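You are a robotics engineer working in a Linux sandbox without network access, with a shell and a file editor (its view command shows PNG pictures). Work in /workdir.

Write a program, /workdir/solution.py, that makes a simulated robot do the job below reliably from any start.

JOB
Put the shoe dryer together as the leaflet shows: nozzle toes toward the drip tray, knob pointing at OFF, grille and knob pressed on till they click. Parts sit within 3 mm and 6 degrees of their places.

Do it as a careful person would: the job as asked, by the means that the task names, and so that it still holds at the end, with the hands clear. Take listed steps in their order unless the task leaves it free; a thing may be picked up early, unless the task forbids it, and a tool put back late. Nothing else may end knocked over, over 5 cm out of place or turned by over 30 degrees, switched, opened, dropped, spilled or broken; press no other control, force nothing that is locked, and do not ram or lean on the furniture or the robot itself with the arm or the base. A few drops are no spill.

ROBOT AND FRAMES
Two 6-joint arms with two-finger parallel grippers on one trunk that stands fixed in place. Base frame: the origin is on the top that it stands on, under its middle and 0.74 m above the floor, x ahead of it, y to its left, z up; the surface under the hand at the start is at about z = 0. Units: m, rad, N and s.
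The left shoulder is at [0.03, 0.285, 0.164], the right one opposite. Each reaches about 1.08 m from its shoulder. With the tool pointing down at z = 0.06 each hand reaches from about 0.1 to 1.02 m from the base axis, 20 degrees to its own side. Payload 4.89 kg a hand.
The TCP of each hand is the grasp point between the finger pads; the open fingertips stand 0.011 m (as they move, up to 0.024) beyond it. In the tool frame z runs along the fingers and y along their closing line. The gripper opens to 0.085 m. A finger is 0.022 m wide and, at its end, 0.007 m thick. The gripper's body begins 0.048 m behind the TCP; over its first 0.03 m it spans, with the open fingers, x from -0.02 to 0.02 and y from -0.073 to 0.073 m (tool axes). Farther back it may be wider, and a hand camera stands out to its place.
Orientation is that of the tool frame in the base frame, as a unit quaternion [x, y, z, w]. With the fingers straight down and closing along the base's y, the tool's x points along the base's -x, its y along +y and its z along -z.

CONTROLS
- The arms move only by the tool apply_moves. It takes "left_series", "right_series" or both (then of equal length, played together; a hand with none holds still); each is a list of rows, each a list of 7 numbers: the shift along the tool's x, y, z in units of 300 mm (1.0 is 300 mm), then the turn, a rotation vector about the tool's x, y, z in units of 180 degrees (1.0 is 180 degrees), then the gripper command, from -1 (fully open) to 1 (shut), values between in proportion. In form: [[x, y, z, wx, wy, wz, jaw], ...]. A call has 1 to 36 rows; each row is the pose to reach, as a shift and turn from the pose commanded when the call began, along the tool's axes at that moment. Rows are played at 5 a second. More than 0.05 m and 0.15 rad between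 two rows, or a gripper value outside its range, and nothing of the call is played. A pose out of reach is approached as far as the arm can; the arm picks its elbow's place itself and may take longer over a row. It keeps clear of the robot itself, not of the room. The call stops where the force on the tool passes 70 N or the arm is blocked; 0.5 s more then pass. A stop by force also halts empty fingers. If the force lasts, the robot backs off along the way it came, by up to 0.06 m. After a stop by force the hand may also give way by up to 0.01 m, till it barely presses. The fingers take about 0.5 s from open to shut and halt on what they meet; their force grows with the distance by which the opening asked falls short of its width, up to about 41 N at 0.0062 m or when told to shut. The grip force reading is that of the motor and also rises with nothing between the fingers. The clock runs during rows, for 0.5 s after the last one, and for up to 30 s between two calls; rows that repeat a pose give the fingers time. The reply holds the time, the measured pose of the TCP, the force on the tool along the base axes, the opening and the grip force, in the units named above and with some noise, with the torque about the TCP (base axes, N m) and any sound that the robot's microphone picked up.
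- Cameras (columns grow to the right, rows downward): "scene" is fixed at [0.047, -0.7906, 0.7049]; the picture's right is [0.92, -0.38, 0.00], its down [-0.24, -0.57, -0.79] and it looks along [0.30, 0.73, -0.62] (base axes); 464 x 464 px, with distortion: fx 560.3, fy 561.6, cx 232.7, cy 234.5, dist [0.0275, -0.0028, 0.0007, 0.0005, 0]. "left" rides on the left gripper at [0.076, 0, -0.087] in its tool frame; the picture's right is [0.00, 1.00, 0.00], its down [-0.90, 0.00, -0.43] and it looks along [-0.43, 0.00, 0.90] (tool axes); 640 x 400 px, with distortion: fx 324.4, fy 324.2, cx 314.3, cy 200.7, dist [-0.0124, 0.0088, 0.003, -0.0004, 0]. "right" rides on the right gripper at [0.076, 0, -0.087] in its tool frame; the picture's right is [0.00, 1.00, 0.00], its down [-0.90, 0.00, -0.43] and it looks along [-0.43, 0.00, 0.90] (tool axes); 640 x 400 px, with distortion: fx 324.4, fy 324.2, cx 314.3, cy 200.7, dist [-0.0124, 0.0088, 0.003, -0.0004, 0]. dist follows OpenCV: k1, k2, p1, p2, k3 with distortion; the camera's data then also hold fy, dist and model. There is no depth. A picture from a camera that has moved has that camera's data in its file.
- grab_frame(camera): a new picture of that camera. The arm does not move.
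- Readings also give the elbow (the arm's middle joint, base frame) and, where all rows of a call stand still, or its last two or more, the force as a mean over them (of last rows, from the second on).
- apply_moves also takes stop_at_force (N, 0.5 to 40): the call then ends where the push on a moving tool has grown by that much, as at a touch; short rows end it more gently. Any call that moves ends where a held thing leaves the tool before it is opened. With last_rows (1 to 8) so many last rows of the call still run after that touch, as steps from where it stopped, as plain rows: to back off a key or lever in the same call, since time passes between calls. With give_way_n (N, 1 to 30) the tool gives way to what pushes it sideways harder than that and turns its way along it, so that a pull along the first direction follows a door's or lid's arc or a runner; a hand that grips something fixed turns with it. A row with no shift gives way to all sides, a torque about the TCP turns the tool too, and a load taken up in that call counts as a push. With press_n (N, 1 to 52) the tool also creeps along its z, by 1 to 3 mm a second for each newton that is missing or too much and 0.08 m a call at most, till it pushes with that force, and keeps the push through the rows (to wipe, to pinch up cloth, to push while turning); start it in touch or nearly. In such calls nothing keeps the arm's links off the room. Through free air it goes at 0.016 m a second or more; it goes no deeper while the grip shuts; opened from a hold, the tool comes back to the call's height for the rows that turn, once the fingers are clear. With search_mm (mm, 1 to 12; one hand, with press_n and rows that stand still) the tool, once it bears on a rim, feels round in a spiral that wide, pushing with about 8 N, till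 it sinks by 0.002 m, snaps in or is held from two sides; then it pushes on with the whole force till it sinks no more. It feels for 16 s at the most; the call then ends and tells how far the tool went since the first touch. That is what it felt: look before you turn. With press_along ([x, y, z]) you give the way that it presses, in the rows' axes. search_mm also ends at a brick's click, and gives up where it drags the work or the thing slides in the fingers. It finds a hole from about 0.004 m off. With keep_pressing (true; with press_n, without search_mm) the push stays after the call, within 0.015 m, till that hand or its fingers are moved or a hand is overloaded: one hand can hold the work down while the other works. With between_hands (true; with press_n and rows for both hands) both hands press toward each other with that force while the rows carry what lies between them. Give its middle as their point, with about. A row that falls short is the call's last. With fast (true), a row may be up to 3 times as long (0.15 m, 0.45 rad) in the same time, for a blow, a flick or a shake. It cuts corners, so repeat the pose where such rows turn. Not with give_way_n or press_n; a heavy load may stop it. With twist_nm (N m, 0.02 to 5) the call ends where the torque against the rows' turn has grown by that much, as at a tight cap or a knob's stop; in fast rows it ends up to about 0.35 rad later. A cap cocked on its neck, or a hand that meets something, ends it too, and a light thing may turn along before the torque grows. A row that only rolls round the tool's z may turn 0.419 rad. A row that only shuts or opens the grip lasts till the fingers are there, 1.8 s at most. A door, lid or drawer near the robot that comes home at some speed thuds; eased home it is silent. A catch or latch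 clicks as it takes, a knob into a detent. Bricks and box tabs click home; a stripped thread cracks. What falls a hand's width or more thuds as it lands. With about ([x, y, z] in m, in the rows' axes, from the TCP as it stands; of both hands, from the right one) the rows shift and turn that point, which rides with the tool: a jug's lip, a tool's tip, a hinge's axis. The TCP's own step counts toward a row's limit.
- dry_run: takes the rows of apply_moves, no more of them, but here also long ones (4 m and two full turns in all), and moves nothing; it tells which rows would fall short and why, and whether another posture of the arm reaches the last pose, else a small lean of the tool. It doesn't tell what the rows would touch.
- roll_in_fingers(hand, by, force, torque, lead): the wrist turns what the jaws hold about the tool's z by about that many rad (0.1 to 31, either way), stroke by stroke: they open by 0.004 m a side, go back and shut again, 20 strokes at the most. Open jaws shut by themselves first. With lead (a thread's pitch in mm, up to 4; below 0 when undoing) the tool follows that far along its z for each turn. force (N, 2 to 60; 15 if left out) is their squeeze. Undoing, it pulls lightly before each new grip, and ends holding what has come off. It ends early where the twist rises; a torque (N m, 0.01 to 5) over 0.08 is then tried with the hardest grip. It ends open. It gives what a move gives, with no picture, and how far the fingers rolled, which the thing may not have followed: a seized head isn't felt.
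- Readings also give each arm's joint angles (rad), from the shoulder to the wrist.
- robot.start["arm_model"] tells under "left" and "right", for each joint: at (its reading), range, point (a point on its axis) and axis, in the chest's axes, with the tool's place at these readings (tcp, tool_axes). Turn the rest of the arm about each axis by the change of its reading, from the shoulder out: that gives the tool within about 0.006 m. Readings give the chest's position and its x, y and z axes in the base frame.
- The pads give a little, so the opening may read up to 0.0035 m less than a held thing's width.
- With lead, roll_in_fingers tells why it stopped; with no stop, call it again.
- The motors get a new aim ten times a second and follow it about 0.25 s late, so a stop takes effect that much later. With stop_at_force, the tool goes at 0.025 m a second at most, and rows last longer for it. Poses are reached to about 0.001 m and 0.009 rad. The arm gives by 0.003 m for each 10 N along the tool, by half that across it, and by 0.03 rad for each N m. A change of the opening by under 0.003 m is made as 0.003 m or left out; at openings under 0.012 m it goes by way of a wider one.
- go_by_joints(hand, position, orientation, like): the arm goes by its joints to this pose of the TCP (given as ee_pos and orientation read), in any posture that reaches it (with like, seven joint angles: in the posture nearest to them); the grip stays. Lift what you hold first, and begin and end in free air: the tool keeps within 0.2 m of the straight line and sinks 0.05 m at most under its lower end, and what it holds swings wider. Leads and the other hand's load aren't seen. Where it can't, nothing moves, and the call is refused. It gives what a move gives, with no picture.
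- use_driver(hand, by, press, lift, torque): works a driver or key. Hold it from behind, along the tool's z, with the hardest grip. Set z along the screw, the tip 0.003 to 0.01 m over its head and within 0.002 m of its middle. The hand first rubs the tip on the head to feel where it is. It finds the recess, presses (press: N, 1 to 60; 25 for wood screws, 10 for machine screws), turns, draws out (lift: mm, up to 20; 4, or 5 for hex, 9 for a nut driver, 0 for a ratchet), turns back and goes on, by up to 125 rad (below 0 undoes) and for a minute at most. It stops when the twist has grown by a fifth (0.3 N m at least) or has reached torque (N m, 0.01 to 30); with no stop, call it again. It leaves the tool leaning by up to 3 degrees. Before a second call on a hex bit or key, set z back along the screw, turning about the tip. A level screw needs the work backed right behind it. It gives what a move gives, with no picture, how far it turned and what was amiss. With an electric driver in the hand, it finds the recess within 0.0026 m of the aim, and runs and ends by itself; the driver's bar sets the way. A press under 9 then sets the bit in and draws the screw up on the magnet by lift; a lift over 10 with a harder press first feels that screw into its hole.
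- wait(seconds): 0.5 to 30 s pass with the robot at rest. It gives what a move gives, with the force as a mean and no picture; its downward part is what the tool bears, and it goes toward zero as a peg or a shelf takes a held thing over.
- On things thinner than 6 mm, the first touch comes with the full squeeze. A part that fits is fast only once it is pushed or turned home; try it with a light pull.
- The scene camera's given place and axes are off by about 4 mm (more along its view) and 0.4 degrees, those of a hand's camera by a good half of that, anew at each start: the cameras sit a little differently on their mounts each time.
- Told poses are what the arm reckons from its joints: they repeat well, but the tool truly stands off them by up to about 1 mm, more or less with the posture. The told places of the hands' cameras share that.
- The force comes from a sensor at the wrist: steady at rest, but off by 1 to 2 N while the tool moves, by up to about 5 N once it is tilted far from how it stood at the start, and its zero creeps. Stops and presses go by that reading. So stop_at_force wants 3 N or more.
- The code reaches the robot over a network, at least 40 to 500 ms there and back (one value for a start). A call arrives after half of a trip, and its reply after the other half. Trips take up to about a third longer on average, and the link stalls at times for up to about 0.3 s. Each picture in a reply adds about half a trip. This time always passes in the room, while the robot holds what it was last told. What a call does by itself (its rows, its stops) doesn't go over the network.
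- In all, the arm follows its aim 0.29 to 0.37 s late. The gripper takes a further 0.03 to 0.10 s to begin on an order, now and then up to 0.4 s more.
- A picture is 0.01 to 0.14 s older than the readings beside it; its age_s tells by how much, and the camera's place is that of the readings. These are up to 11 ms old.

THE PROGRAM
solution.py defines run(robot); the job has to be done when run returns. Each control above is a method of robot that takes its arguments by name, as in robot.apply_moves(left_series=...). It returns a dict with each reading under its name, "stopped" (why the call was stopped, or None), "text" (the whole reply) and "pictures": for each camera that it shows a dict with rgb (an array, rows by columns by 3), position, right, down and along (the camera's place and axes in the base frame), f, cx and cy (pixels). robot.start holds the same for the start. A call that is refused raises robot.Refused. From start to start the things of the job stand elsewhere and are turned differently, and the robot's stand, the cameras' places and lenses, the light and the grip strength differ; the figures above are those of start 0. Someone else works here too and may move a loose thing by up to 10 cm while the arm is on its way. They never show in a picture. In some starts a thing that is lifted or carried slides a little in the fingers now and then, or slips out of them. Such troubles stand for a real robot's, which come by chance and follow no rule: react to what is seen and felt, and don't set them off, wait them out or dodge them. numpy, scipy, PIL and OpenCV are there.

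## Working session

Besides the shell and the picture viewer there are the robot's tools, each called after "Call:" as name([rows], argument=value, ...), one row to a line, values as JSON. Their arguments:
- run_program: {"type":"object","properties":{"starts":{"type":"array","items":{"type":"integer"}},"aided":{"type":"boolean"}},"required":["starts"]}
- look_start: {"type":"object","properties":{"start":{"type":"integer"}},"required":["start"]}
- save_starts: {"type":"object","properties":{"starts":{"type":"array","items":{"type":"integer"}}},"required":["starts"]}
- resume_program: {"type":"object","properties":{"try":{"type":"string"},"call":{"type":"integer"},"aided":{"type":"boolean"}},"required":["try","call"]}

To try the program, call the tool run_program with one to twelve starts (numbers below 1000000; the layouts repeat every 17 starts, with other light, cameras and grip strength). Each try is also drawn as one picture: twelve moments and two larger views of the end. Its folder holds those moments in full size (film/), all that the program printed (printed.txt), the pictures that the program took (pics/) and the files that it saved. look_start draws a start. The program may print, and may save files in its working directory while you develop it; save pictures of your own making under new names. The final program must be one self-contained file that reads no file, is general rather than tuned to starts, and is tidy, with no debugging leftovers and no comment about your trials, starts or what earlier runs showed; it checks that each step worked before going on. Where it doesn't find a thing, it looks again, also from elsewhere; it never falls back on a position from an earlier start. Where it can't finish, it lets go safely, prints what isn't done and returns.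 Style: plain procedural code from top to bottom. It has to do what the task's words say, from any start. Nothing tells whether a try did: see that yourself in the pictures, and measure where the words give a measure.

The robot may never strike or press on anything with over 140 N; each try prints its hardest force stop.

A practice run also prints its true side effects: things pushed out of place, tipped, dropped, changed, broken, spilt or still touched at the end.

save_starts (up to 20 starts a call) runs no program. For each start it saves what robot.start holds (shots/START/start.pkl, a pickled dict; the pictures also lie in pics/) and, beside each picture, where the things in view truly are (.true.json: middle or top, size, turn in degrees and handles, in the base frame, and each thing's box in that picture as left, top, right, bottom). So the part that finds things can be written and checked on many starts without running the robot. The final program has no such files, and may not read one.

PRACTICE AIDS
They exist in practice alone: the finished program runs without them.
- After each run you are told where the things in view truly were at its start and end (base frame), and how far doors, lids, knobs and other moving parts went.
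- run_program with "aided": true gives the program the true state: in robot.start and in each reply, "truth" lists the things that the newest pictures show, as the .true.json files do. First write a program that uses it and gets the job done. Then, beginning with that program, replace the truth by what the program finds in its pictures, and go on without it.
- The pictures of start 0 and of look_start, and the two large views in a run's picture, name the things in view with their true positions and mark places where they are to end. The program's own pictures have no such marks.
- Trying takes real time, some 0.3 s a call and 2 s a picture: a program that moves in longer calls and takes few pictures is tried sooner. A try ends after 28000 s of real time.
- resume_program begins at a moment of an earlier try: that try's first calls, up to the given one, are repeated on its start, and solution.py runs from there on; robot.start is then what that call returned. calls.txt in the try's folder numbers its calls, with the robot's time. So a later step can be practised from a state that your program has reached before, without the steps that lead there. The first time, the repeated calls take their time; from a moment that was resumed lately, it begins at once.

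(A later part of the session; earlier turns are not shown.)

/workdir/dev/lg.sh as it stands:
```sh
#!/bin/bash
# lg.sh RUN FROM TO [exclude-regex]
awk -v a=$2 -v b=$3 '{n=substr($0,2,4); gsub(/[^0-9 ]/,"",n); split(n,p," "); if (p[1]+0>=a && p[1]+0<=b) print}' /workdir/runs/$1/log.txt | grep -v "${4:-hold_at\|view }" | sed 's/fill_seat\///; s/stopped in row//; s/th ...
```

```bash
cd /workdir && for s in 34 37 38 43 45; do echo == $s; grep -h "LOSE\|PRINT\| take \|RECOVER\|INSPECT\|DRY\|plan_help\|left the tool" runs/018_start$s/log.txt | grep -v "^.\{14\}   *[lr] " | awk '/PRINT|LOSE/{f=4} f>0{print; f--}' | sed 's/width.*goal/->/; s/  */ /g; s/, /,/g' | cut -c1-165; done
```

```text
== 34
[248 520.5] LOSE tube [68.5,117.3,-0.1] yaw 56.3 tilt 0.0 sup 0.08 seen 0.34 None
[248 520.5] ! take the tube is not in the fingers
[248 520.5] PRINT the tube is not in the fingers
[248 520.5] RECOVER
[257 541.8] plan_help True cpu 0.3
[257 541.8] take tube [68.2,117.4,-0.0] yaw 56.2 tilt 0.0 right tilt 15 -> [120.0,113.0,0.0] yaw 60.0 tilt 0.0
[359 748.6] PRINT The shoe dryer is put together.
== 37
[113 213.4] PRINT no way to the knob
[113 213.4] RECOVER
[113 213.4] plan_help True cpu 0.3
[113 213.4] take knob [176.4,-371.4,0.0] yaw -45.3 tilt 0.0 right tilt 45 -> [360.0,-551.0,0.0] yaw -90.0 tilt 0.0
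[295 511.7] PRINT the tube has swung in the fingers
[295 511.7] RECOVER
[301 527.0] take tube [330.6,169.5,0.0] yaw 0.0 tilt 0.0 left tilt 0 -> [323.7,41.9,135.0] yaw 84.8 tilt 0.0
[305 531.6] ! take the tube has moved
[305 531.6] PRINT the tube has moved
[305 531.6] RECOVER
[305 531.6] take tube [326.0,164.1,-0.0] yaw -6.7 tilt 0.0 right tilt 0 -> [323.7,41.9,135.0] yaw 84.8 tilt 0.0
[318 555.5] ! go the right arm was stopped on its way: stopped in row 5 (right hand): the held thing left the tool; the commanded pose is now the measured one
[318 555.5] PRINT the right arm was stopped on its way: stopped in row 5 (right hand): the held thing left the tool; the commanded pose is now the measured one
[318 555.5] RECOVER
[318 555.5] LOSE tube [329.7,121.2,150.2] yaw 25.1 tilt 0.1 sup 0.74 seen 0.53 None
[318 555.5] PRINT the tube is not in the fingers
[327 572.0] INSPECT
[337 597.2] plan_help True cpu 0.2
[337 597.2] take tube [275.9,205.9,18.0] yaw -90.5 tilt 90.0 right tilt -30 -> [300.0,199.0,0.0] yaw -30.0 tilt 0.0
[398 696.5] PRINT nothing bears the nozzle in its place
[398 696.5] RECOVER
[406 715.9] INSPECT
[416 736.0] take nozzle [553.8,-371.8,0.0] yaw -90.0 tilt 0.0 right tilt 0 -> [302.3,-196.8,210.0] yaw -95.2 tilt 0.0
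[467 815.6] PRINT nothing bears the nozzle in its place
[467 815.6] RECOVER
[475 835.0] INSPECT
[485 857.9] take nozzle [306.7,211.8,0.0] yaw -30.0 tilt 0.0 right tilt 0 -> [323.8,41.9,210.0] yaw -95.2 tilt 0.0
[520 922.7] PRINT The shoe dryer is put together.
== 38
[218 418.3] LOSE tube [439.3,97.5,120.3] yaw 136.4 tilt 0.0 sup 0.48 seen 0.53 None
[218 418.3] ! take the tube is not in the fingers
[218 418.3] PRINT the tube is not in the fingers
[218 418.3] RECOVER
[228 438.9] LOSE tube [446.4,-38.3,-0.0] yaw 18.4 tilt 0.0 sup 0.39 seen 1.00 0.3912087912087912
[278 536.8] INSPECT
[288 566.2] take tube [451.8,-53.2,-0.0] yaw 9.3 tilt 0.0 right tilt 0 -> [332.8,-167.3,60.0] yaw -90.0 tilt 0.0
[313 608.4] take tube [444.8,229.8,-0.0] yaw 115.2 tilt 0.0 left tilt 0 -> [332.9,72.4,60.0] yaw 90.0 tilt 0.0
[480 919.9] PRINT The shoe dryer is put together.
== 43
[ 97 225.0] LOSE wheel [-24.5,-130.7,-0.0] yaw 3.3 tilt 0.0 sup 0.98 seen 1.00 0.9827586206896551
[ 97 225.0] ! take the wheel is not in the fingers
[ 97 225.0] PRINT the wheel is not in the fingers
[ 97 225.0] RECOVER
[107 247.2] take wheel [-39.6,-196.3,-0.0] yaw -0.5 tilt 0.0 right tilt 0 -> [279.5,49.7,22.0] yaw -31.7 tilt 0.0
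[130 291.0] take knob [293.5,-307.4,-0.0] yaw -40.7 tilt 0.0 left tilt 0 -> [267.5,-19.7,60.0] yaw -91.7 tilt 0.0
[361 736.4] PRINT The shoe dryer is put together.
== 45
[158 338.3] PRINT no way to the grille
[158 338.3] RECOVER
[159 341.9] plan_help True cpu 0.4
[159 341.9] take grille [178.4,-355.4,-0.0] yaw 2.1 tilt 0.0 left tilt -15 -> [390.0,-459.0,0.0] yaw 120.0 tilt 0.0
[365 711.5] PRINT nothing bears the nozzle in its place
[365 711.5] RECOVER
[373 731.9] INSPECT
[382 754.3] take nozzle [375.5,-309.6,0.0] yaw 90.0 tilt 0.0 right tilt 0 -> [250.1,-185.6,210.0] yaw 89.9 tilt 0.0
[387 764.5] LOSE nozzle [375.5,-309.6,0.0] yaw 90.0 tilt 0.0 sup 0.25 seen 1.00 0.24583333333333332
[387 764.5] ! take the nozzle is not where it was
[387 764.5] PRINT the nozzle is not where it was
[387 764.5] RECOVER
[395 780.9] plan_help True cpu 0.1
[395 780.9] take nozzle [385.4,-306.4,24.7] yaw 95.4 tilt 73.6 right tilt 30 -> [427.0,-296.8,0.0] yaw -30.0 tilt 0.0
[425 843.8] PRINT the right arm was stopped on its way: stopped in row 9 (right hand): the held thing left the tool; the commanded pose is now the measured one
[425 843.8] RECOVER
[425 843.8] LOSE nozzle [379.9,-245.4,208.7] yaw 5.5 tilt 0.4 sup 0.90 seen 0.43 None
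[425 843.8] PRINT the nozzle is not in the fingers
[434 862.1] INSPECT
[443 890.1] plan_help True cpu 0.1
[443 890.1] take nozzle [389.7,-131.5,36.4] yaw -150.9 tilt 67.3 right tilt 55 -> [420.0,-323.1,0.0] yaw 180.0 tilt 0.0
[466 943.0] LOSE nozzle [420.0,-322.1,0.0] yaw 180.0 tilt 0.0 sup 0.24 seen 1.00 0.23829787234042554
[466 943.0] ! take the nozzle is not where it was
[466 943.0] PRINT the nozzle is not where it was
[466 943.0] RECOVER
[474 960.6] plan_help True cpu 0.2
[474 960.6] take nozzle [410.5,-271.0,24.7] yaw 3.3 tilt 72.8 right tilt -30 -> [434.1,-309.0,0.0] yaw -90.0 tilt 0.0
[517 1054.3] PRINT The shoe dryer is put together.
```

```bash
cd /workdir && W=190 bash dev/lg.sh 018_start45 363 387 "view \|  body \|hold_at\|thing\|at seat\|  go \|look" | sed 's/insert\///; s/feel_in\///'; echo; W=190 bash dev/lg.sh 018_start45 443 466 "view \|  body \|hold_at\|thing\|at seat\|  go \|look"; echo;  W=190 bash dev/lg.sh 018_start34 238 249 "view \|  body \|hold_at\|thing\|at seat\|  go \|look"
```

```text
[364 709.8] r glide 13 {'saf': 3.5} [263.1,-185.8,284.8] F [0.1,-0.4,-0.5] T [0.1,0.04,0.02] w 0.0412 
[365 711.5] r press 4 {'press_n': 6} [263.2,-185.4,277.7] F [0.28,-0.55,0.43] T [0.08,0.13,0.03] w 0.0412 
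[365 711.5] RECOVER
[366 714.8] r recover/rise_clear/glide 7 {'saf': 12} [262.3,-186.0,336.3] F [0.1,-0.3,-1.6] T [0.07,0.02,0.01] w 0.0412 
[367 717.9] r set_down/go/follow 11 [387.5,-308.5,197.0] F [0.3,-0.2,-0.4] T [0.05,0.05,0.02] w 0.0412 
[369 719.5] r put_away/set_down/glide 2 [388.8,-308.7,181.5] F [0.1,-1.1,0.1] T [0.18,0.03,0.02] w 0.0412 
[370 724.2] r put_away/set_down/glide 19 {'saf': 5} [388.0,-309.9,89.3] F [0.1,-0.5,-0.9] T [0.1,0.02,0.03] w 0.0412 
[371 727.7] r put_away/set_down/glide 13 {'saf': 3} [387.8,-309.4,70.4] F [0.8,-0.6,-0.5] T [0.1,0.12,0.02] w 0.0412 
[372 729.2] r set_down/let_go/set_jaws 2 [387.8,-309.4,70.4] F [0.79,-0.6,-0.28] T [0.11,0.11,0.01] w 0.0536 
[373 731.9] r put_away/set_down/let_go 9 [387.1,-309.5,190.4] F [0.6,-1.0,-1.4] T [0.14,0.1,0.01] w 0.0536 
[373 731.9] INSPECT
[374 733.6] l recover/inspect/set_jaws 2 [574.6,120.8,651.4] F [1.12,1.67,2.69] T [-0.12,0.37,-0.2] w 0.0852 
[375 735.1] r recover/inspect/set_jaws 2 [387.3,-309.5,190.3] F [0.7,-0.91,-1.37] T [0.15,0.11,0.02] w 0.0852 
[382 754.3] SEAT 10 nozzle
[382 754.3] take nozzle [375.5,-309.6,0.0] yaw 90.0 tilt 0.0 right tilt 0 width 0.041 open 0.065 score 0.0364 goal [250.1,-185.6,210.0] yaw 89.9 tilt 0.0
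[383 757.1] r take/set_jaws 2 [608.1,-395.9,437.6] F [1.15,-0.71,-0.41] T [0.14,0.14,0.03] w 0.0653 
[384 761.6] l take/go/follow 18 [594.3,286.4,436.3] F [0.6,0.6,1.1] T [-0.08,0.12,-0.02] w 0.0852 
[385 764.5] r take/go/follow 10 [387.2,-308.7,192.7] F [0.2,-0.3,-0.8] T [0.07,0.04,0.01] w 0.0653 
[387 764.5] LOSE nozzle [375.5,-309.6,0.0] yaw 90.0 tilt 0.0 sup 0.25 seen 1.00 0.24583333333333332
[387 764.5] ! take the nozzle is not where it was
[387 764.5] ! fill_seat the nozzle is not where it was
[387 764.5] PRINT the nozzle is not where it was
[387 764.5] RECOVER

[443 890.1] SEAT 10 nozzle
[443 890.1] plan_help True cpu 0.1
[443 890.1] take nozzle [389.7,-131.5,36.4] yaw -150.9 tilt 67.3 right tilt 55 width 0.041 open 0.065 score 0.0116 goal [420.0,-323.1,0.0] yaw 180.0 tilt 0.0
[444 893.0] r take/set_jaws 2 [608.5,-395.7,437.5] F [1.48,-0.04,0.02] T [0.07,0.22,0.0] w 0.0653 
[445 897.5] l take/go/follow 18 [593.9,285.5,438.6] F [0.2,0.5,1.3] T [-0.08,0.1,-0.03] w 0.0852 
[446 901.2] r take/go/follow 14 [425.0,-191.1,146.6] F [0.0,-1.3,-1.5] T [0.31,0.02,-0.1] w 0.0653 
[449 903.3] r take/glide 2 [421.4,-193.2,130.1] F [0.1,-1.0,-2.2] T [0.35,0.06,-0.04] w 0.0653 
[450 908.4] r take/glide 21 {'saf': 6} [421.4,-192.2,29.7] F [-0.1,-2.1,-2.3] T [0.45,0.05,-0.12] w 0.0653 
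[451 909.9] r take/glide 3 {'saf': 6} [422.3,-192.3,25.3] F [-0.9,-1.4,-1.5] T [0.31,-0.05,-0.17] w 0.0653 
[452 912.0] r take/set_jaws 2 [422.4,-192.4,25.6] F [-0.71,-1.31,-1.37] T [0.32,-0.03,-0.14] w 0.0393 
[453 912.0] grip [-0.0,-0.01,0.0] [-0.0,0.0,0.0] sup 0.23 seen 0.38 [391.6,-129.5,36.3] yaw -154.1 tilt 66.6 TRUE [406.0,-159.0,-35.0] yaw 26.0 tilt 136
[454 914.2] r take/glide 4 {'saf': 12} [422.3,-192.2,37.3] F [-0.4,-1.0,-2.9] T [0.37,0.05,-0.12] w 0.0393 
[455 916.3] r take/glide 6 [422.3,-192.3,145.5] F [0.2,-1.2,-3.2] T [0.42,0.12,-0.05] w 0.0393 
[456 922.6] r set_down/go/follow 27 [419.7,-304.9,188.3] F [1.0,-1.4,1.5] T [0.35,0.08,-0.11] w 0.0393 
[458 924.2] r set_down/glide 2 [420.9,-305.2,174.1] F [1.1,-1.0,1.0] T [0.24,0.1,-0.11] w 0.0393 
[459 928.9] r set_down/glide 19 {'saf': 5} [420.2,-304.5,80.2] F [1.1,-0.3,0.6] T [0.15,0.09,-0.11] w 0.0393 
[460 931.0] r set_down/glide 12 {'saf': 3} [420.4,-304.4,74.3] F [1.8,-0.5,1.3] T [0.13,0.14,-0.2] w 0.0393 STOP 6 
[461 932.5] r set_down/let_go/set_jaws 2 [420.4,-304.4,74.3] F [1.78,-0.64,0.91] T [0.13,0.14,-0.19] w 0.0532 
[462 935.2] r set_down/let_go 9 [420.3,-304.5,194.0] F [1.5,-0.6,0.8] T [0.14,0.13,-0.19] w 0.0532 
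[462 935.2] SEAT 10 nozzle
[462 935.2] take nozzle [420.0,-322.1,0.0] yaw 180.0 tilt 0.0 right tilt 0 width 0.041 open 0.065 score 0.0350 goal [250.0,-185.7,210.0] yaw 89.8 tilt 0.0
[463 936.7] r take/set_jaws 2 [420.4,-304.4,194.0] F [1.4,-0.76,0.78] T [0.17,0.13,-0.2] w 0.0653 
[464 943.0] r take/go/follow 27 [420.6,-310.7,192.4] F [0.5,-0.4,-0.6] T [0.06,0.08,0.01] w 0.0653 
[466 943.0] LOSE nozzle [420.0,-322.1,0.0] yaw 180.0 tilt 0.0 sup 0.24 seen 1.00 0.23829787234042554
[466 943.0] ! take the nozzle is not where it was
[466 943.0] ! fill_seat the nozzle is not where it was
[466 943.0] PRINT the nozzle is not where it was
[466 943.0] RECOVER

[238 498.5] r take/set_jaws 2 [609.6,-395.9,434.4] F [0.97,0.04,-0.01] T [0.02,0.13,-0.03] w 0.0599 
[239 501.7] l take/go/follow 10 [441.9,-38.1,651.3] F [-0.8,0.9,-0.2] T [-0.08,-0.02,0.04] w 0.0481 
[240 507.7] r take/go/follow 25 [71.8,116.4,179.7] F [-0.1,0.5,0.6] T [-0.05,-0.03,0.02] w 0.0599 
[243 510.0] r take/glide 2 [73.0,115.6,165.2] F [-0.5,0.7,0.8] T [-0.08,-0.08,0.0] w 0.0599 
[244 515.2] r take/glide 21 {'saf': 6} [72.0,115.9,63.9] F [-0.4,0.6,0.5] T [-0.05,-0.08,0.02] w 0.0599 
[245 516.6] r take/glide 2 {'saf': 6} [72.3,116.0,59.7] F [-0.2,0.6,0.5] T [-0.07,-0.03,0.03] w 0.0599 
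[246 518.4] r take/set_jaws 2 [71.9,115.2,60.0] F [-0.17,0.29,1.0] T [-0.02,-0.04,0.0] w 0.036 
[248 520.5] r take/note_grip/set_jaws 2 [71.9,115.2,59.9] F [-0.2,0.26,0.79] T [-0.01,-0.03,0.0] w 0.0475 
[248 520.5] LOSE tube [68.5,117.3,-0.1] yaw 56.3 tilt 0.0 sup 0.08 seen 0.34 None
[248 520.5] ! note_grip the tube is not in the fingers
[248 520.5] ! take the tube is not in the fingers
[248 520.5] ! fill_seat the tube is not in the fingers
[248 520.5] PRINT the tube is not in the fingers
[248 520.5] RECOVER
[249 524.7] r recover/rise_clear/glide 8 {'saf': 12} [71.6,114.9,140.3] F [-1.0,0.7,0.1] T [-0.08,-0.14,-0.01] w 0.0475 
```

```bash
cd /workdir; wc -l dev/p*.py dev/x_dev.py; cat dev/p1_arm.py; cat dev/p7_job.py
```

```text
   372 dev/p1_arm.py
   262 dev/p2_fit.py
    86 dev/p3_things.py
   225 dev/p4_find.py
   291 dev/p5_plan.py
   207 dev/p6_look.py
   474 dev/p7_job.py
    97 dev/x_dev.py
  2014 total
"""Assembles the shoe dryer as its leaflet shows.

The hand cameras find the table's walls, the leaflet, the dryer body and the loose parts by
fitting shape models to the pictures. Each part is then gripped by whichever arm gets at it,
measured in the fingers, lined up with its place, pushed home by feel and checked by sight.
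Lengths are in metres. A pose is a 4 x 4 matrix, in the base frame unless it is said otherwise.
"""
import cv2
import numpy as np
from scipy.ndimage import maximum_filter
from scipy.spatial.transform import Rotation

HANDS = ("left", "right")
OTHER = {"left": "right", "right": "left"}
MIRROR = {"left": np.array([1.0, 1.0, 1.0]), "right": np.array([1.0, -1.0, 1.0])}
UP = np.array([0.0, 0.0, 1.0])
FULL_OPEN = 0.085

state = {}


class Trouble(Exception):
    """A step did not go as it should."""


# ---------------------------------------------------------------- poses

def shift(x=0.0, y=0.0, z=0.0):
    pose = np.eye(4)
    pose[:3, 3] = x, y, z
    return pose


def turn(axis, degrees):
    pose = np.eye(4)
    pose[:3, :3] = Rotation.from_euler(axis, degrees, degrees=True).as_matrix()
    return pose


def inverse(pose):
    return np.linalg.inv(pose)


def carry(pose, points):
    return np.asarray(points) @ pose[:3, :3].T + pose[:3, 3]


def nudged(pose, step):
    """The pose shifted by step[:3] and turned about its own origin by the rotation vector step[3:]."""
    new = pose.copy()
    new[:3, :3] = Rotation.from_rotvec(step[3:]).as_matrix() @ pose[:3, :3]
    new[:3, 3] += step[:3]
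    return new


def difference(pose, reference):
    """The step with which nudged() takes the reference to the pose."""
    spin = Rotation.from_matrix(pose[:3, :3] @ reference[:3, :3].T).as_rotvec()
    return np.r_[pose[:3, 3] - reference[:3, 3], spin]


def heading(pose):
    return np.degrees(np.arctan2(pose[1, 0], pose[0, 0]))


def unit(vectors):
    return vectors / np.maximum(np.linalg.norm(vectors, axis=-1, keepdims=True), 1e-12)


DOWN = turn("y", 180)


# ---------------------------------------------------------------- the arms

ARM_ROOT = np.array([0.06, 0.42, 0.164])
UPPER_ARM, FOREARM, SIDE_STEP, WRIST, HAND_LENGTH = 0.425, 0.392, 0.134, 0.1, 0.242
JOINT_LOW = np.array([-2.9, -1.6, 0.15, -1.1, 0.35, -3.0])
JOINT_HIGH = np.array([2.9, 1.9, 2.82, 4.7, 2.79, 3.0])
LINK_RADII = np.repeat([0.068, 0.051, 0.068, 0.045, 0.048], [3, 8, 4, 8, 10])
SHOULDER_BALLS, FOREARM_BALLS, WRIST_BALLS = slice(0, 11), slice(15, 21), slice(23, 33)


def arm_shape(hand, joints):
    """Tool poses, and the middles of the balls that wrap the links, for rows of joint angles."""
    q = np.atleast_2d(joints)
    zero = np.zeros(len(q))
    ahead = np.stack([np.cos(q[:, 0]), -np.sin(q[:, 0]), zero], 1)
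    aside = np.stack([np.sin(q[:, 0]), np.cos(q[:, 0]), zero], 1)
    pitch = q[:, 1] + q[:, 2] - q[:, 3]

    def way(angle):
        return np.sin(angle)[:, None] * ahead + np.cos(angle)[:, None] * UP

    def along(origin, direction, lengths):
        return origin[:, None] + direction[:, None] * np.array(lengths)[:, None]

    upper, fore, neck = way(q[:, 1]), way(q[:, 1] + q[:, 2]), way(pitch + np.pi / 2)
    axes = np.stack([ahead, aside, zero[:, None] + UP], 2)
    axes = axes @ Rotation.from_euler("YXZ", np.c_[pitch, q[:, 4] - np.pi / 2, q[:, 5]]).as_matrix() @ DOWN[:3, :3]
    root = zero[:, None] + ARM_ROOT
    elbow = root + UPPER_ARM * upper
    wrist = elbow + FOREARM * fore
    head = wrist - SIDE_STEP * aside + WRIST * neck
    balls = np.concatenate([
        along(root, -aside, [0.08, 0.12, 0.155]),
        along(root - 0.138 * aside, upper, np.linspace(0.06, 0.365, 8)),
        along(elbow, -aside, [0.015, 0.06, 0.11, 0.155]),
        along(elbow - 0.007 * aside, fore, np.linspace(0.06, 0.35, 8)),
        along(wrist, aside, [0.018, -0.03, -0.075]),
        along(wrist - SIDE_STEP * aside, neck, [-0.025, 0.015, 0.055]),
        along(head, axes[:, :, 2], [-0.025, 0.015, 0.055, 0.095])], 1)
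    mirror = MIRROR[hand]
    tools = np.tile(np.eye(4), (len(q), 1, 1))
    tools[:, :3, :3] = axes * mirror * mirror[:, None]
    tools[:, :3, 3] = (head + HAND_LENGTH * axes[:, :, 2]) * mirror
    return tools, balls * mirror


def joints_for(hand, tools):
    """Joint angles, elbow up, for tool poses; a row is NaN where its pose is out of reach."""
    tools = np.asarray(tools).reshape(-1, 4, 4)
    mirror = MIRROR[hand]
    axes = tools[:, :3, :3] * mirror * mirror[:, None]
    head = tools[:, :3, 3] * mirror - HAND_LENGTH * axes[:, :, 2] - ARM_ROOT
    radius = np.hypot(head[:, 0], head[:, 1])
    with np.errstate(invalid="ignore"):
        pan = np.arctan2(head[:, 1], head[:, 0]) + np.arcsin(SIDE_STEP / np.maximum(radius, SIDE_STEP))
        local = Rotation.from_euler("z", -pan[:, None]).as_matrix() @ axes @ DOWN[:3, :3]
        pitch = np.arctan2(local[:, 0, 2], local[:, 2, 2])
        lean = -np.arcsin(np.clip(local[:, 1, 2], -1, 1))
        roll = np.arctan2(local[:, 1, 0], local[:, 1, 1])
        out = np.sqrt(radius ** 2 - SIDE_STEP ** 2) - WRIST * np.cos(pitch)
        high = head[:, 2] + WRIST * np.sin(pitch)
        elbow = np.arccos((out ** 2 + high ** 2 - UPPER_ARM ** 2 - FOREARM ** 2) / (2 * UPPER_ARM * FOREARM))
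        lift = np.arctan2(out, high) - np.arctan2(FOREARM * np.sin(elbow), UPPER_ARM + FOREARM * np.cos(elbow))
    q = np.stack([-pan, lift, elbow, lift + elbow - pitch, lean + np.pi / 2, roll], 1)
    q[~(np.all((q > JOINT_LOW) & (q < JOINT_HIGH), 1) & (radius > 0.17))] = np.nan
    return q


def tip_reach(opening):
    """How far the fingertips stand beyond the TCP at this opening."""
    return np.sqrt(0.05715 ** 2 - (opening / 2 - 0.0049) ** 2) - 0.032


def hand_balls(opening):
    """Balls (x, y, z, radius) that wrap the gripper and its camera, in the tool frame."""
    half, tip = opening / 2, tip_reach(opening)
    balls = [(0, 0, -0.125, 0.043), (0, 0, -0.098, 0.042), (0.055, 0, -0.113, 0.016)]
    for side in (1, -1):
        balls += [(0.084, 0.008 * side, -0.099, 0.026), (0, 0.016 * side, -0.068, 0.021),
                  (-0.044, 0.011 * side, -0.088, 0.018), (-0.044, 0.011 * side, -0.115, 0.018),
                  (0, side * (0.04 + 0.28 * half), -0.088, 0.021), (0, side * (0.025 + 0.7 * half), -0.064, 0.02)]
        for x in (-0.0072, 0.0, 0.0072):
            balls += [(x, side * (half + 0.0037), tip - back, 0.0039) for back in (0.0039, 0.011, 0.022)]
        for x in (-0.004, 0.004):
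            balls += [(x, side * (half + 0.009), tip - back, 0.006) for back in (0.012, 0.022, 0.033)]
            balls += [(2.5 * x, side * (half + out), tip - 0.05, 0.01) for out in (0.007, 0.022)]
    return np.array(balls)


def joints_now(hand):
    return np.delete(np.array(state["reading"][hand + "_joint angles"], float), 2)


def tool_now(hand):
    pose = shift(*state["reading"][hand + "_ee_pos"])
    pose[:3, :3] = Rotation.from_quat(state["reading"][hand + "_orientation"]).as_matrix()
    return pose


def opening_now(hand):
    return float(np.clip(state["reading"][hand + "_grip_width"], 0, FULL_OPEN))


def whole_arm(hand, joints=None):
    """All balls (x, y, z, radius) of an arm and its hand."""
    tools, links = arm_shape(hand, joints_now(hand) if joints is None else joints)
    grip = hand_balls(opening_now(hand))
    grip = grip[grip[:, 3] > 0.005]
    return np.r_[np.c_[links[0], LINK_RADII], np.c_[carry(tools[0], grip[:, :3]), grip[:, 3]]]


# ---------------------------------------------------------------- keeping clear

def block(pose, half_x, half_y, low, high, rounding=0.0, berth=0.0):
    """An obstacle: a prism with rounded corners, and the extra berth that it is given."""
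    return pose @ shift(z=(low + high) / 2), np.array([half_x, half_y, (high - low) / 2]), rounding, berth


FIXTURES = [block(shift(), 0.052, 0.052, 0, 0.09, 0.052, 0.008),
            block(shift(-0.02), 0.095, 0.026, 0.085, 0.12, 0.01, 0.008),
            block(shift(z=0.1) @ turn("y", -15), 0.026, 0.026, 0, 1.0, 0.026, 0.02)]
FIXTURES += [block(shift(0.06, y), radius, radius, 0, top, radius, 0.014)
             for y in (0.42, -0.42) for radius, top in ((0.076, 0.05), (0.064, 0.228))]
OWN_FOOT = {"left": (3, 4), "right": (5, 6)}


def block_distance(obstacle, points):
    pose, half, rounding, berth = obstacle
    over = np.abs((points - pose[:3, 3]) @ pose[:3, :3]) - half
    flat = over[..., :2] + rounding
    flat = np.linalg.norm(np.maximum(flat, 0), axis=-1) + np.minimum(flat.max(-1), 0) - rounding
    high = over[..., 2]
    return np.hypot(np.maximum(flat, 0), np.maximum(high, 0)) + np.minimum(np.maximum(flat, high), 0) - berth


def ball_distance(points, radii, balls):
    """For each row of points, the least gap between their balls and the given ones."""
    square = (points ** 2).sum(-1)[..., None] + (balls[..., None, :, :3] ** 2).sum(-1)
    square = square - 2 * points @ np.swapaxes(balls[..., :3], -1, -2)
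    return (np.sqrt(np.maximum(square, 0)) - radii[:, None] - balls[..., None, :, 3]).min((-1, -2))


def clearance(hand, joints, obstacles, opening, load=None, other_arm=None):
    """For each row of joint angles, the least room that the arm, the hand and its load have to spare."""
    joints = np.atleast_2d(joints)
    room = np.full(len(joints), -1.0)
    valid = ~np.isnan(joints).any(1)
    if not valid.any():
        return room
    tools, links = arm_shape(hand, joints[valid])
    grip = hand_balls(opening)
    grip[:, 3] += np.where(grip[:, 3] > 0.012, 0.003, 0.0)
    bare = len(LINK_RADII) + len(grip)
    if load is not None:
        grip = np.r_[grip, load]
    points = np.concatenate([links, grip[:, :3] @ np.swapaxes(tools[:, :3, :3], 1, 2) + tools[:, None, :3, 3]], 1)
    radii = np.r_[LINK_RADII + 0.006, grip[:, 3]]
    gaps = np.minimum(state["far wall"] - points[..., 0], state["left wall"] - points[..., 1]) - 0.004
    gaps = np.minimum(gaps, points[..., 1] + 0.95)
    gaps[:, :bare] = np.minimum(gaps[:, :bare], points[:, :bare, 2] + 0.002)
    for index, obstacle in enumerate(FIXTURES + obstacles):
        pose, half = obstacle[:2]
        near = ((points - pose[:3, 3]) ** 2).sum(-1) < (np.linalg.norm(half) + radii + 0.06) ** 2
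        near[:, :WRIST_BALLS.start if index in OWN_FOOT[hand] else 4] = False
        if near.any():
            gaps[near] = np.minimum(gaps[near], block_distance(obstacle, points[near]))
    gaps -= radii
    least = gaps.min(1)
    own = np.concatenate([links, np.broadcast_to(LINK_RADII[:, None], links.shape[:2] + (1,))], 2)
    coarse = np.flatnonzero((radii > 0.005) | (np.arange(len(radii)) >= bare))
    for first, balls in ((WRIST_BALLS.start, SHOULDER_BALLS), (WRIST_BALLS.stop, FOREARM_BALLS)):
        outer = coarse[coarse >= first]
        least = np.minimum(least, ball_distance(points[:, outer], radii[outer], own[:, balls]) - 0.016)
    if other_arm is not None:
        least = np.minimum(least, ball_distance(points[:, coarse], radii[coarse], other_arm) - 0.021)
    room[valid] = least
    return room


def joint_line(start, end):
    steps = np.abs(end - start) @ [0.7, 0.7, 0.5, 0.35, 0.3, 0.14] / 0.02
    return np.linspace(start, end, int(steps) + 2)


def tool_line(start, end, step=0.02):
    """Tool poses along the straight way between two poses, both ends included."""
    gap = difference(end, start)
    count = int(max(np.linalg.norm(gap[:3]), 0.3 * np.linalg.norm(gap[3:])) / step) + 1
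    return np.array([nudged(start, gap * k / count) for k in range(count + 1)])


def find_path(hand, start, goal, room_at, berth=0.015, tries=150):
    """Corners of a free way in joint space, or None. It keeps the berth, except close to tight ends."""
    ends = np.array([start, goal])
    end_room = np.minimum(room_at(ends), berth) - 0.002
    if end_room[1] < -0.003:
        return None

    def free(a, b):
        line = joint_line(a, b)
        away = np.abs(line[:, None] - ends) @ [0.7, 0.7, 0.5, 0.35, 0.3, 0.14]
        needed = np.minimum((end_room + 0.1 * np.maximum(away - 0.03, 0)).min(1), berth)
        heads = arm_shape(hand, line)[1][:, -4, :2] * MIRROR[hand][:2] - ARM_ROOT[:2]
        if np.linalg.norm(heads, axis=1).min() < 0.16:
            return False
        return all((room_at(line[k::3]) >= needed[k::3]).all() for k in range(min(3, len(line))))

    if free(start, goal):
        return [start, goal]
    tools = arm_shape(hand, ends)[0]
    trees = [[(start, None)], [(goal, None)]]
    random = np.random.default_rng(0)
    for attempt in range(tries):
        if attempt < 8:
            via = joints_for(hand, shift(z=0.06 * (attempt // 2 + 1)) @ tools[attempt % 2])[0]
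        else:
            mix = random.uniform()
            via = mix * start + (1 - mix) * goal
            jog = random.normal(size=6) * [0.1, 0.1, 0.08, 0.15, 0.15, 0.3] * random.choice([0.5, 1.0, 1.8])
            via = joints_for(hand, nudged(arm_shape(hand, via)[0][0], jog + [0, 0, 0.06, 0, 0, 0]))[0]
        if room_at(via)[0] < 0.5 * berth:
            continue
        joined = []
        for tree in trees:
            order = np.argsort([np.abs(node - via) @ [3, 3, 2, 1, 1, 0.5] for node, _ in tree])
            parent = next((k for k in order[:2] if free(tree[k][0], via)), None)
            if parent is not None:
                tree.append((via, parent))
                joined.append(tree)
        if len(joined) == 2:
            halves = []
            for tree in trees:
                halves.append([tree[-1]])
                while halves[-1][-1][1] is not None:
                    halves[-1].append(tree[halves[-1][-1][1]])
            corners = [node for node, _ in halves[0][::-1] + halves[1][1:]]
            path, at = [start], 0
            while at < len(corners) - 1:
                at = next(k for k in range(len(corners) - 1, at, -1) if k == at + 1 or free(corners[at], corners[k]))
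                path.append(corners[at])
            return path
    return None


# ---------------------------------------------------------------- moving

def rows_for(hand, poses, origin):
    """The robot's rows that lead from the origin through the poses."""
    steps = [inverse(origin) @ pose for pose in poses]
    return [np.r_[step[:3, 3] / 0.3, Rotation.from_matrix(step[:3, :3]).as_rotvec() / np.pi, state["jaw"][hand]].tolist()
            for step in steps]


def play(hand, poses, origin=None, **options):
    """Moves the tool through the poses, taken as steps from the origin (the measured pose if none is given)."""
    origin = tool_now(hand) if origin is None else origin
    for first in range(0, len(poses), 36):
        rows = rows_for(hand, poses[first:first + 36], origin)
        state["reading"] = state["robot"].apply_moves(**{hand + "_series": rows}, **options)
        if state["reading"]["stopped"]:
            break
        origin = poses[first + len(rows) - 1]
< truncated lines 345-527 >
...or swing in swings])
    poses = np.array([shift(z=slide) @ swung for slide in slides])
    scores = agreement(poses.reshape(-1, 4, 4), asides).reshape(len(asides), len(slides), len(swings))
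    scores -= 50 * np.abs(asides)[:, None, None] + 4 * np.abs(slides)[:, None] + 0.012 * np.abs(swings)
    aside, slide, swing = np.unravel_index(scores.argmax(), scores.shape)
    return shift(asides[aside]) @ poses[slide, swing], scores.max(), agreement(part["in hand"][None], [0])[0, 0]


def measure_held(hand, view):
    """Finds whether the part has slid or swung between the pads."""
    part = state["held"][hand]
    pose, score, score_unmoved = slip_in_view(part, view)
    if score < 0.3:
        raise Trouble(f"the {part['kind']} can't be made out in the fingers")
    if score_unmoved < 0.65 * score:
        part["in hand"] = pose
        if abs(difference(pose, part["as gripped"][0])[4]) > np.radians(6 if part["kind"] == "tray" else 3.5):
            raise Trouble(f"the {part['kind']} has swung in the fingers")
    view["load"] = [{"kind": part["kind"], "pose": view["tool"] @ part["in hand"]}]


def measure_body(views):
    """Finds the body afresh in close views."""
    body = state["body"]
    fit = fit_model(views, MODELS["body"], body["pose"], (0.0002, 0.0002, 1e-6, 1e-6, 1e-6, 0.0005), things_but(body), (8, 5, 3))
    if fit["support"] < 0.7:
        fit = fit_model(views, MODELS["body"], body["pose"], STANDING, things_but(body), (16, 10, 5, 3))
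    if fit["support"] < 0.55:
        lose(body)
        raise Trouble("the dryer body is not where it was")
    move_body(fit["pose"])


def fit_seated(views, part):
    """Fits a part where it belongs in its seat, but for the play that it has there."""
    seat = nearest_alike(part["kind"], state["body"]["pose"] @ shift(*SEATS[part["seat"]][1]), part["pose"])
    return fit_model(views, MODELS[part["kind"]], seat, (0.0001, 0.0001, 1e-6, 1e-6, 1e-6, 0.002), things_but(part), (7, 4, 3))


def sight(hand, number):
    """Looks at the held part, the body and the tube that carries the seat; gives the seat's pose."""
    kind, _, _, carrier = SEATS[number]
    view = take_view(hand)
    measure_held(hand, view)
    measure_body([view])
    if carrier is not None:
        part_in(carrier)["pose"] = fit_seated([view], part_in(carrier))["pose"]
    return nearest_alike(kind, seat_pose(number), held_pose(hand))


def hold_at(hand, goal):
    """Brings the held part straight to a pose."""
    part = state["held"][hand]
    stopped = glide(hand, goal @ inverse(part["in hand"]), 0.012)
    check_hold(hand)
    if stopped:
        raise Trouble(f"the {part['kind']} met something: {stopped}")


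def wrench_now(hand):
    reading = state["reading"]
    return np.r_[reading.get(hand + "_mean force", reading[hand + "_ft_force"]), reading[hand + "_ft_torque"]]


def press(hand, force, rows, aside=(0, 0), **options):
    """Presses the held part straight down, shifting it aside by so much; tells whether it clicked."""
    tool = tool_now(hand)
    play(hand, [shift(*aside) @ tool] * rows, press_n=force, press_along=[float(x) for x in -tool[2, :3]], **options)
    check_hold(hand)
    return any(sound in str(state["reading"].get("heard")) for sound in ("snap", "click"))


def feel_in(hand, seat, entry):
    """Lowers the held part into its seat, yielding to the side that the rim pushes it to; tells whether it is home."""
    kind = state["held"][hand]["kind"]
    hanging, load, slack = wrench_now(hand), np.zeros(6), 0.0035 if kind in CLICKING else 0.0025

    def heights():
        return foot(kind, held_pose(hand))[:, 2] - seat[2, 3]

    for last_resort in [False] * 5 + [True, False]:
        aside = 0.0008 * unit(load[:2]) * (np.linalg.norm(load[:2]) > 1.0)
        if kind == "tray" and np.ptp(heights()) > 0.006:
            aside = 0.0012 * seat[:2, 0] * np.sign(seat[:3, 0] @ (held_pose(hand)[:3, 2] - UP))
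        searching = last_resort and heights().min() > entry - 0.005
        if load[2] < 2:
            glide(hand, shift(z=-heights().mean() - 0.002) @ tool_now(hand), 0.002, stop_at_force=3.5)
        elif not aside.any() and not searching:
            continue
        clicked = press(hand, 10, 4, search_mm=4) if searching else press(hand, 6, 4, aside)
        load = wrench_now(hand) - hanging
        if kind == "tray":
            measure_held(hand, take_view(hand))
        if heights().mean() < -0.007:
            state["doubt"] = True
            raise Trouble(f"nothing bears the {kind} in its place")
        if clicked or heights().mean() < slack and np.ptp(heights()) < 0.006:
            return clicked or kind not in CLICKING or press(hand, 26, 10) or press(hand, 36, 8)
    return False


def insert(hand, number):
    """Lines the held part up over its seat by sight, and brings it home by feel."""
    kind, _, entry, _ = SEATS[number]
    seat = sight(hand, number)
    for _ in range(3):
        hold_at(hand, shift(z=entry + 0.014) @ seat)
        seat = sight(hand, number)
        for above in (0.008, 0.003):
            hold_at(hand, shift(z=entry + above) @ seat)
        if feel_in(hand, seat, entry):
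            return
        glide(hand, shift(z=seat[2, 3] + entry + 0.025 - held_pose(hand)[2, 3]) @ tool_now(hand), 0.003, stop_at_force=10)
        check_hold(hand)
        seat = sight(hand, number)
    raise Trouble(f"the {kind} does not go in")


def set_down(hand, goal):
    """Sets the held part down on the table, at about this pose."""
    part = state["held"][hand]
    if not go(hand, shift(z=RISE) @ goal @ inverse(part["in hand"]), RISE):
        raise Trouble(f"no way to set the {part['kind']} down")
    tool = goal @ inverse(part["in hand"])
    glide(hand, shift(z=RISE - 0.015) @ tool)
    if not glide(hand, shift(z=0.012) @ tool, 0.005, stop_at_force=5):
        glide(hand, shift(z=-0.006) @ tool, 0.0015, stop_at_force=3)
    check_hold(hand)
    let_go(hand)
    part["pose"] = shift(*(part["pose"] - goal)[:2, 3]) @ goal


def put_away(hand):
    """Sets the held part down wherever there is room, as near upright as the grip allows."""
    part = state["held"][hand]
    part["pose"] = held_pose(hand)
    grip = {"hand": hand, "tool": inverse(part["in hand"]), "width": part["width"], "score": 0}
    for up in KINDS[part["kind"]][2]:
        plan = plan_setting_down(part, [dict(grip, rest=rest) for rest in new_rests(part, grip, [up])], lambda pose: True)
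        if plan:
            return set_down(hand, plan["goal"])
    raise Trouble(f"no room to set the {part['kind']} down")


def fit_at_seat(views, kind, number, near):
    """Fits a part in its seat, part way in, on its rim and cocked; the best fit also tells whether the part is home."""
    _, place, entry, _ = SEATS[number]
    seat = nearest_alike(kind, state["body"]["pose"] @ shift(*place), near)
    ways = [shift(z=height) for height in np.linspace(0, entry, int(entry / 0.006) + 2)]
    rise = 0.005 if kind == "tray" else 0.0025
    for axis, half in zip("yx", BULK[kind][0][2:4]):
        ways += [shift(z=rise) @ turn(axis, side * np.degrees(rise / half)) for side in (1, -1)]
    fits = [fit_thing(views, kind, seat @ way, things_but(part_in(number)), (7, 4, 3), (0.0005, 0.0005, 0.0003, 0.005, 0.005, 0.02))
            for way in ways]
    fit = max(fits, key=lambda one: one["support"] + 0.06 * (one is fits[0]))
    error = difference(fit["pose"], seat)
    high = (foot(kind, fit["pose"])[:, 2] - seat[2, 3]).max()
    return dict(fit, home=np.linalg.norm(error[:2]) < 0.0027 and high < 0.003 and np.linalg.norm(error[3:]) < 0.08)


def is_seen_home(views, part):
    """Whether the views show the part in its seat; the wheel is known by its colour down in the well."""
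    if part["kind"] != "wheel":
        fit = fit_at_seat(views, part["kind"], part["seat"], part["pose"])
        return fit["home"] and fit["seen"] > 0.25 and fit["support"] > 0.45
    seat = seat_pose(part["seat"])
    steep = [view for view in views if unit(camera_pose(view)[:3, 3] - seat[:3, 3])[2] > 0.9]
    colours, count = colours_at(steep, carry(seat, circle(0.016, 0.01)))
    return colours[:, COLOURS.index("red")] @ count > 0.4 * max(count.sum(), 8)


def misfit(views, part):
    """Looks whether a part sits right; if not, takes note of that and tells what is wrong."""
    fit = fit_at_seat(views, part["kind"], part["seat"], part["pose"])
    if fit["seen"] > 0.15 and fit["support"] < 0.4:
        lose(part)
        return f"the {part['kind']} is not in its place"
    if fit["seen"] > 0.15 and not fit["home"]:
        part.update(pose=fit["pose"], seat=None)
        return f"the {part['kind']} does not sit right"
    return None


def find_in_seat(views):
    """Looks whether a missing part has fallen into the seat that is next in turn, or onto it."""
    number = next_seat()
    if number == len(SEATS) or SEATS[number][0] not in missing():
        return
    kind = SEATS[number][0]
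    part = {"kind": kind, "pose": seat_pose(number), "seat": number, "worth": 1}
    if kind == "wheel":
        there = is_seen_home(views, part)
    else:
        fit = fit_at_seat(views, kind, number, part["pose"])
        part.update(pose=fit["pose"], seat=number if fit["home"] and kind not in CLICKING else None)
        there = fit["worth"] > 0.6
    if there:
        state["things"].append(part)


def fill_seat(number):
    """Fits a part into the seat, or moves a part so that one can be fitted."""
    kind, _, entry, _ = SEATS[number]
    seat = seat_pose(number)
    parts = [thing for thing in things_but() if thing["kind"] == kind and thing.get("seat") is None]
    parts = [part for part in parts if np.linalg.norm(part["pose"][:2, 3] - seat[:2, 3]) < 0.02] or parts
    plans = [(plan_fitting(part, seat), part) for part in parts]
    plan, part = max((pair for pair in plans if pair[0]), key=lambda pair: pair[0]["score"], default=(None, None))
    if not plan:
        part, plan = next(filter(None, (plan_help(part, seat) for part in parts)), (None, None))
        if not plan:
            raise Trouble(f"no {kind} is within reach")
        take(part, plan)
        return set_down(plan["hand"], plan["goal"])
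    take(part, plan)
    hand = plan["hand"]
    height = max(entry + 0.04, RISE - seat[2, 3])
    if not go(hand, shift(z=height) @ seat_pose(number) @ inverse(seat) @ plan["goal"] @ inverse(part["in hand"]), height):
        raise Trouble(f"no way to the seat of the {kind}")
    insert(hand, number)
    let_go(hand)
    part.update(seat=number, pose=nearest_alike(kind, seat_pose(number), part["pose"]))
    views = [take_view(hand)]
    measure_body(views)
    if not is_seen_home(views, part):
        state["doubt"] = True
        if kind == "wheel":
            lose(part)
        raise Trouble(f"the {kind} is not seen in its seat")


def inspect():
    """Looks the dryer over from several sides; raises Trouble if a part is not as it should be."""
    body = state["body"]
    for hand in HANDS:
        set_jaws(hand, FULL_OPEN)
    top = max(middle(thing)[2] for thing in state["things"] if thing is body or thing.get("seat") is not None)
    ways = [((heading(body["pose"]) + angle + 180) % 360 - 180, 35) for angle in (90, 140, 40, -90, -140, -40, 180, 0)]
    views = look_around(HANDS, body["pose"][:3, 3] + top / 2 * UP, 0.3 + top / 3, ways, 3)
    measure_body(views)
    state["doubt"] = False
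    faults = [misfit(views, part_in(number)) for number, seat in enumerate(SEATS) if part_in(number) and seat[0] != "wheel"]
    if any(faults):
        raise Trouble("; ".join(filter(None, faults)))


def find_lost(hands):
    """Looks for whatever is missing: first about where it was last, then all over the table."""
    views = []
    spots = [np.r_[spot[:2], 0.03] for spot in state["lost"][-2:]]
    rounds = [lambda spot=spot: look_around(hands, spot, 0.38, ((0, 0), (90, 20), (-90, 20), (180, 20), (0, 25)), 3) for spot in spots]
    for more, least in [(more, 0.65) for more in rounds] + [(lambda: survey(SURVEYS[0]), 0.6), (lambda: survey(SURVEYS[1]), 0.52)]:
        if missing():
            views += more()
            recheck(views)
            find_large(views, least)
            find_in_seat(views)
            find_parts(views, least)


def recover():
    """Gets the hands free and clear after trouble, finds what has been lost and settles doubts about the dryer."""
    for hand in HANDS:
        try:
            check_hold(hand)
        except Trouble as trouble:
            print(trouble)
        if hand not in state["held"] and state["jaw"][hand] > 0.99:
            set_jaws(hand, opening_now(hand) + 0.012)
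        rise_clear(hand)
    if missing():
        hands = sorted(HANDS, key=lambda hand: (hand in state["held"], hand in state["parked"]))
        for hand in HANDS:
            if hand not in state["held"]:
                set_jaws(hand, FULL_OPEN)
        find_lost(hands)
    state["lost"] = []
    for hand in list(state["held"]):
        put_away(hand)
    if state["doubt"]:
        inspect()


def assemble():
    """Fills the seats in their order, then looks the whole over; goes back to whatever is not right."""
    troubles, unsettled = np.zeros(len(SEATS) + 1), False
    while troubles.max() < 6:
        number = next_seat()
        try:
            if unsettled:
                unsettled = False
                recover()
            elif number < len(SEATS):
                troubles[number] += 0.25
                fill_seat(number)
            else:
                return inspect()
        except (Trouble, state["robot"].Refused) as trouble:
            print(trouble)
            troubles[number] += 1
            unsettled = True


def leave():
    """Lets go of whatever is held, without dropping it, and takes both hands out of the way."""
    for hand in list(state["held"]):
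        try:
            put_away(hand)
        except Trouble:
            if hand in state["held"]:
                glide(hand, shift(z=-tool_now(hand)[2, 3]) @ tool_now(hand), 0.004, stop_at_force=4)
                let_go(hand)
    for hand in sorted(HANDS, key=lambda hand: hand in state["parked"]):
        rise_clear(hand)
        park(hand)


def run(robot):
    state.clear()
    state.update({"robot": robot, "reading": robot.start, "jaw": {hand: -1.0 for hand in HANDS}, "mount": {}, "told mount": {},
                  "calibrated": set(), "table tint": {}, "things": [], "held": {}, "lost": [], "doubt": False, "parked": set(),
                  "balks": {hand: [] for hand in HANDS}, "unknown": [block(shift(0.7, 0.02), 0.27, 0.36, 0, 0.275)]})
    for stage in (explore, assemble, leave):
        try:
            if stage is not assemble or "body" in state:
                stage()
        except (Trouble, robot.Refused) as trouble:
            print(trouble)
    undone = [seat[0] for number, seat in enumerate(SEATS) if not part_in(number)]
    print("Not done: " + ", ".join(undone) if undone else "The shoe dryer is put together.")
```

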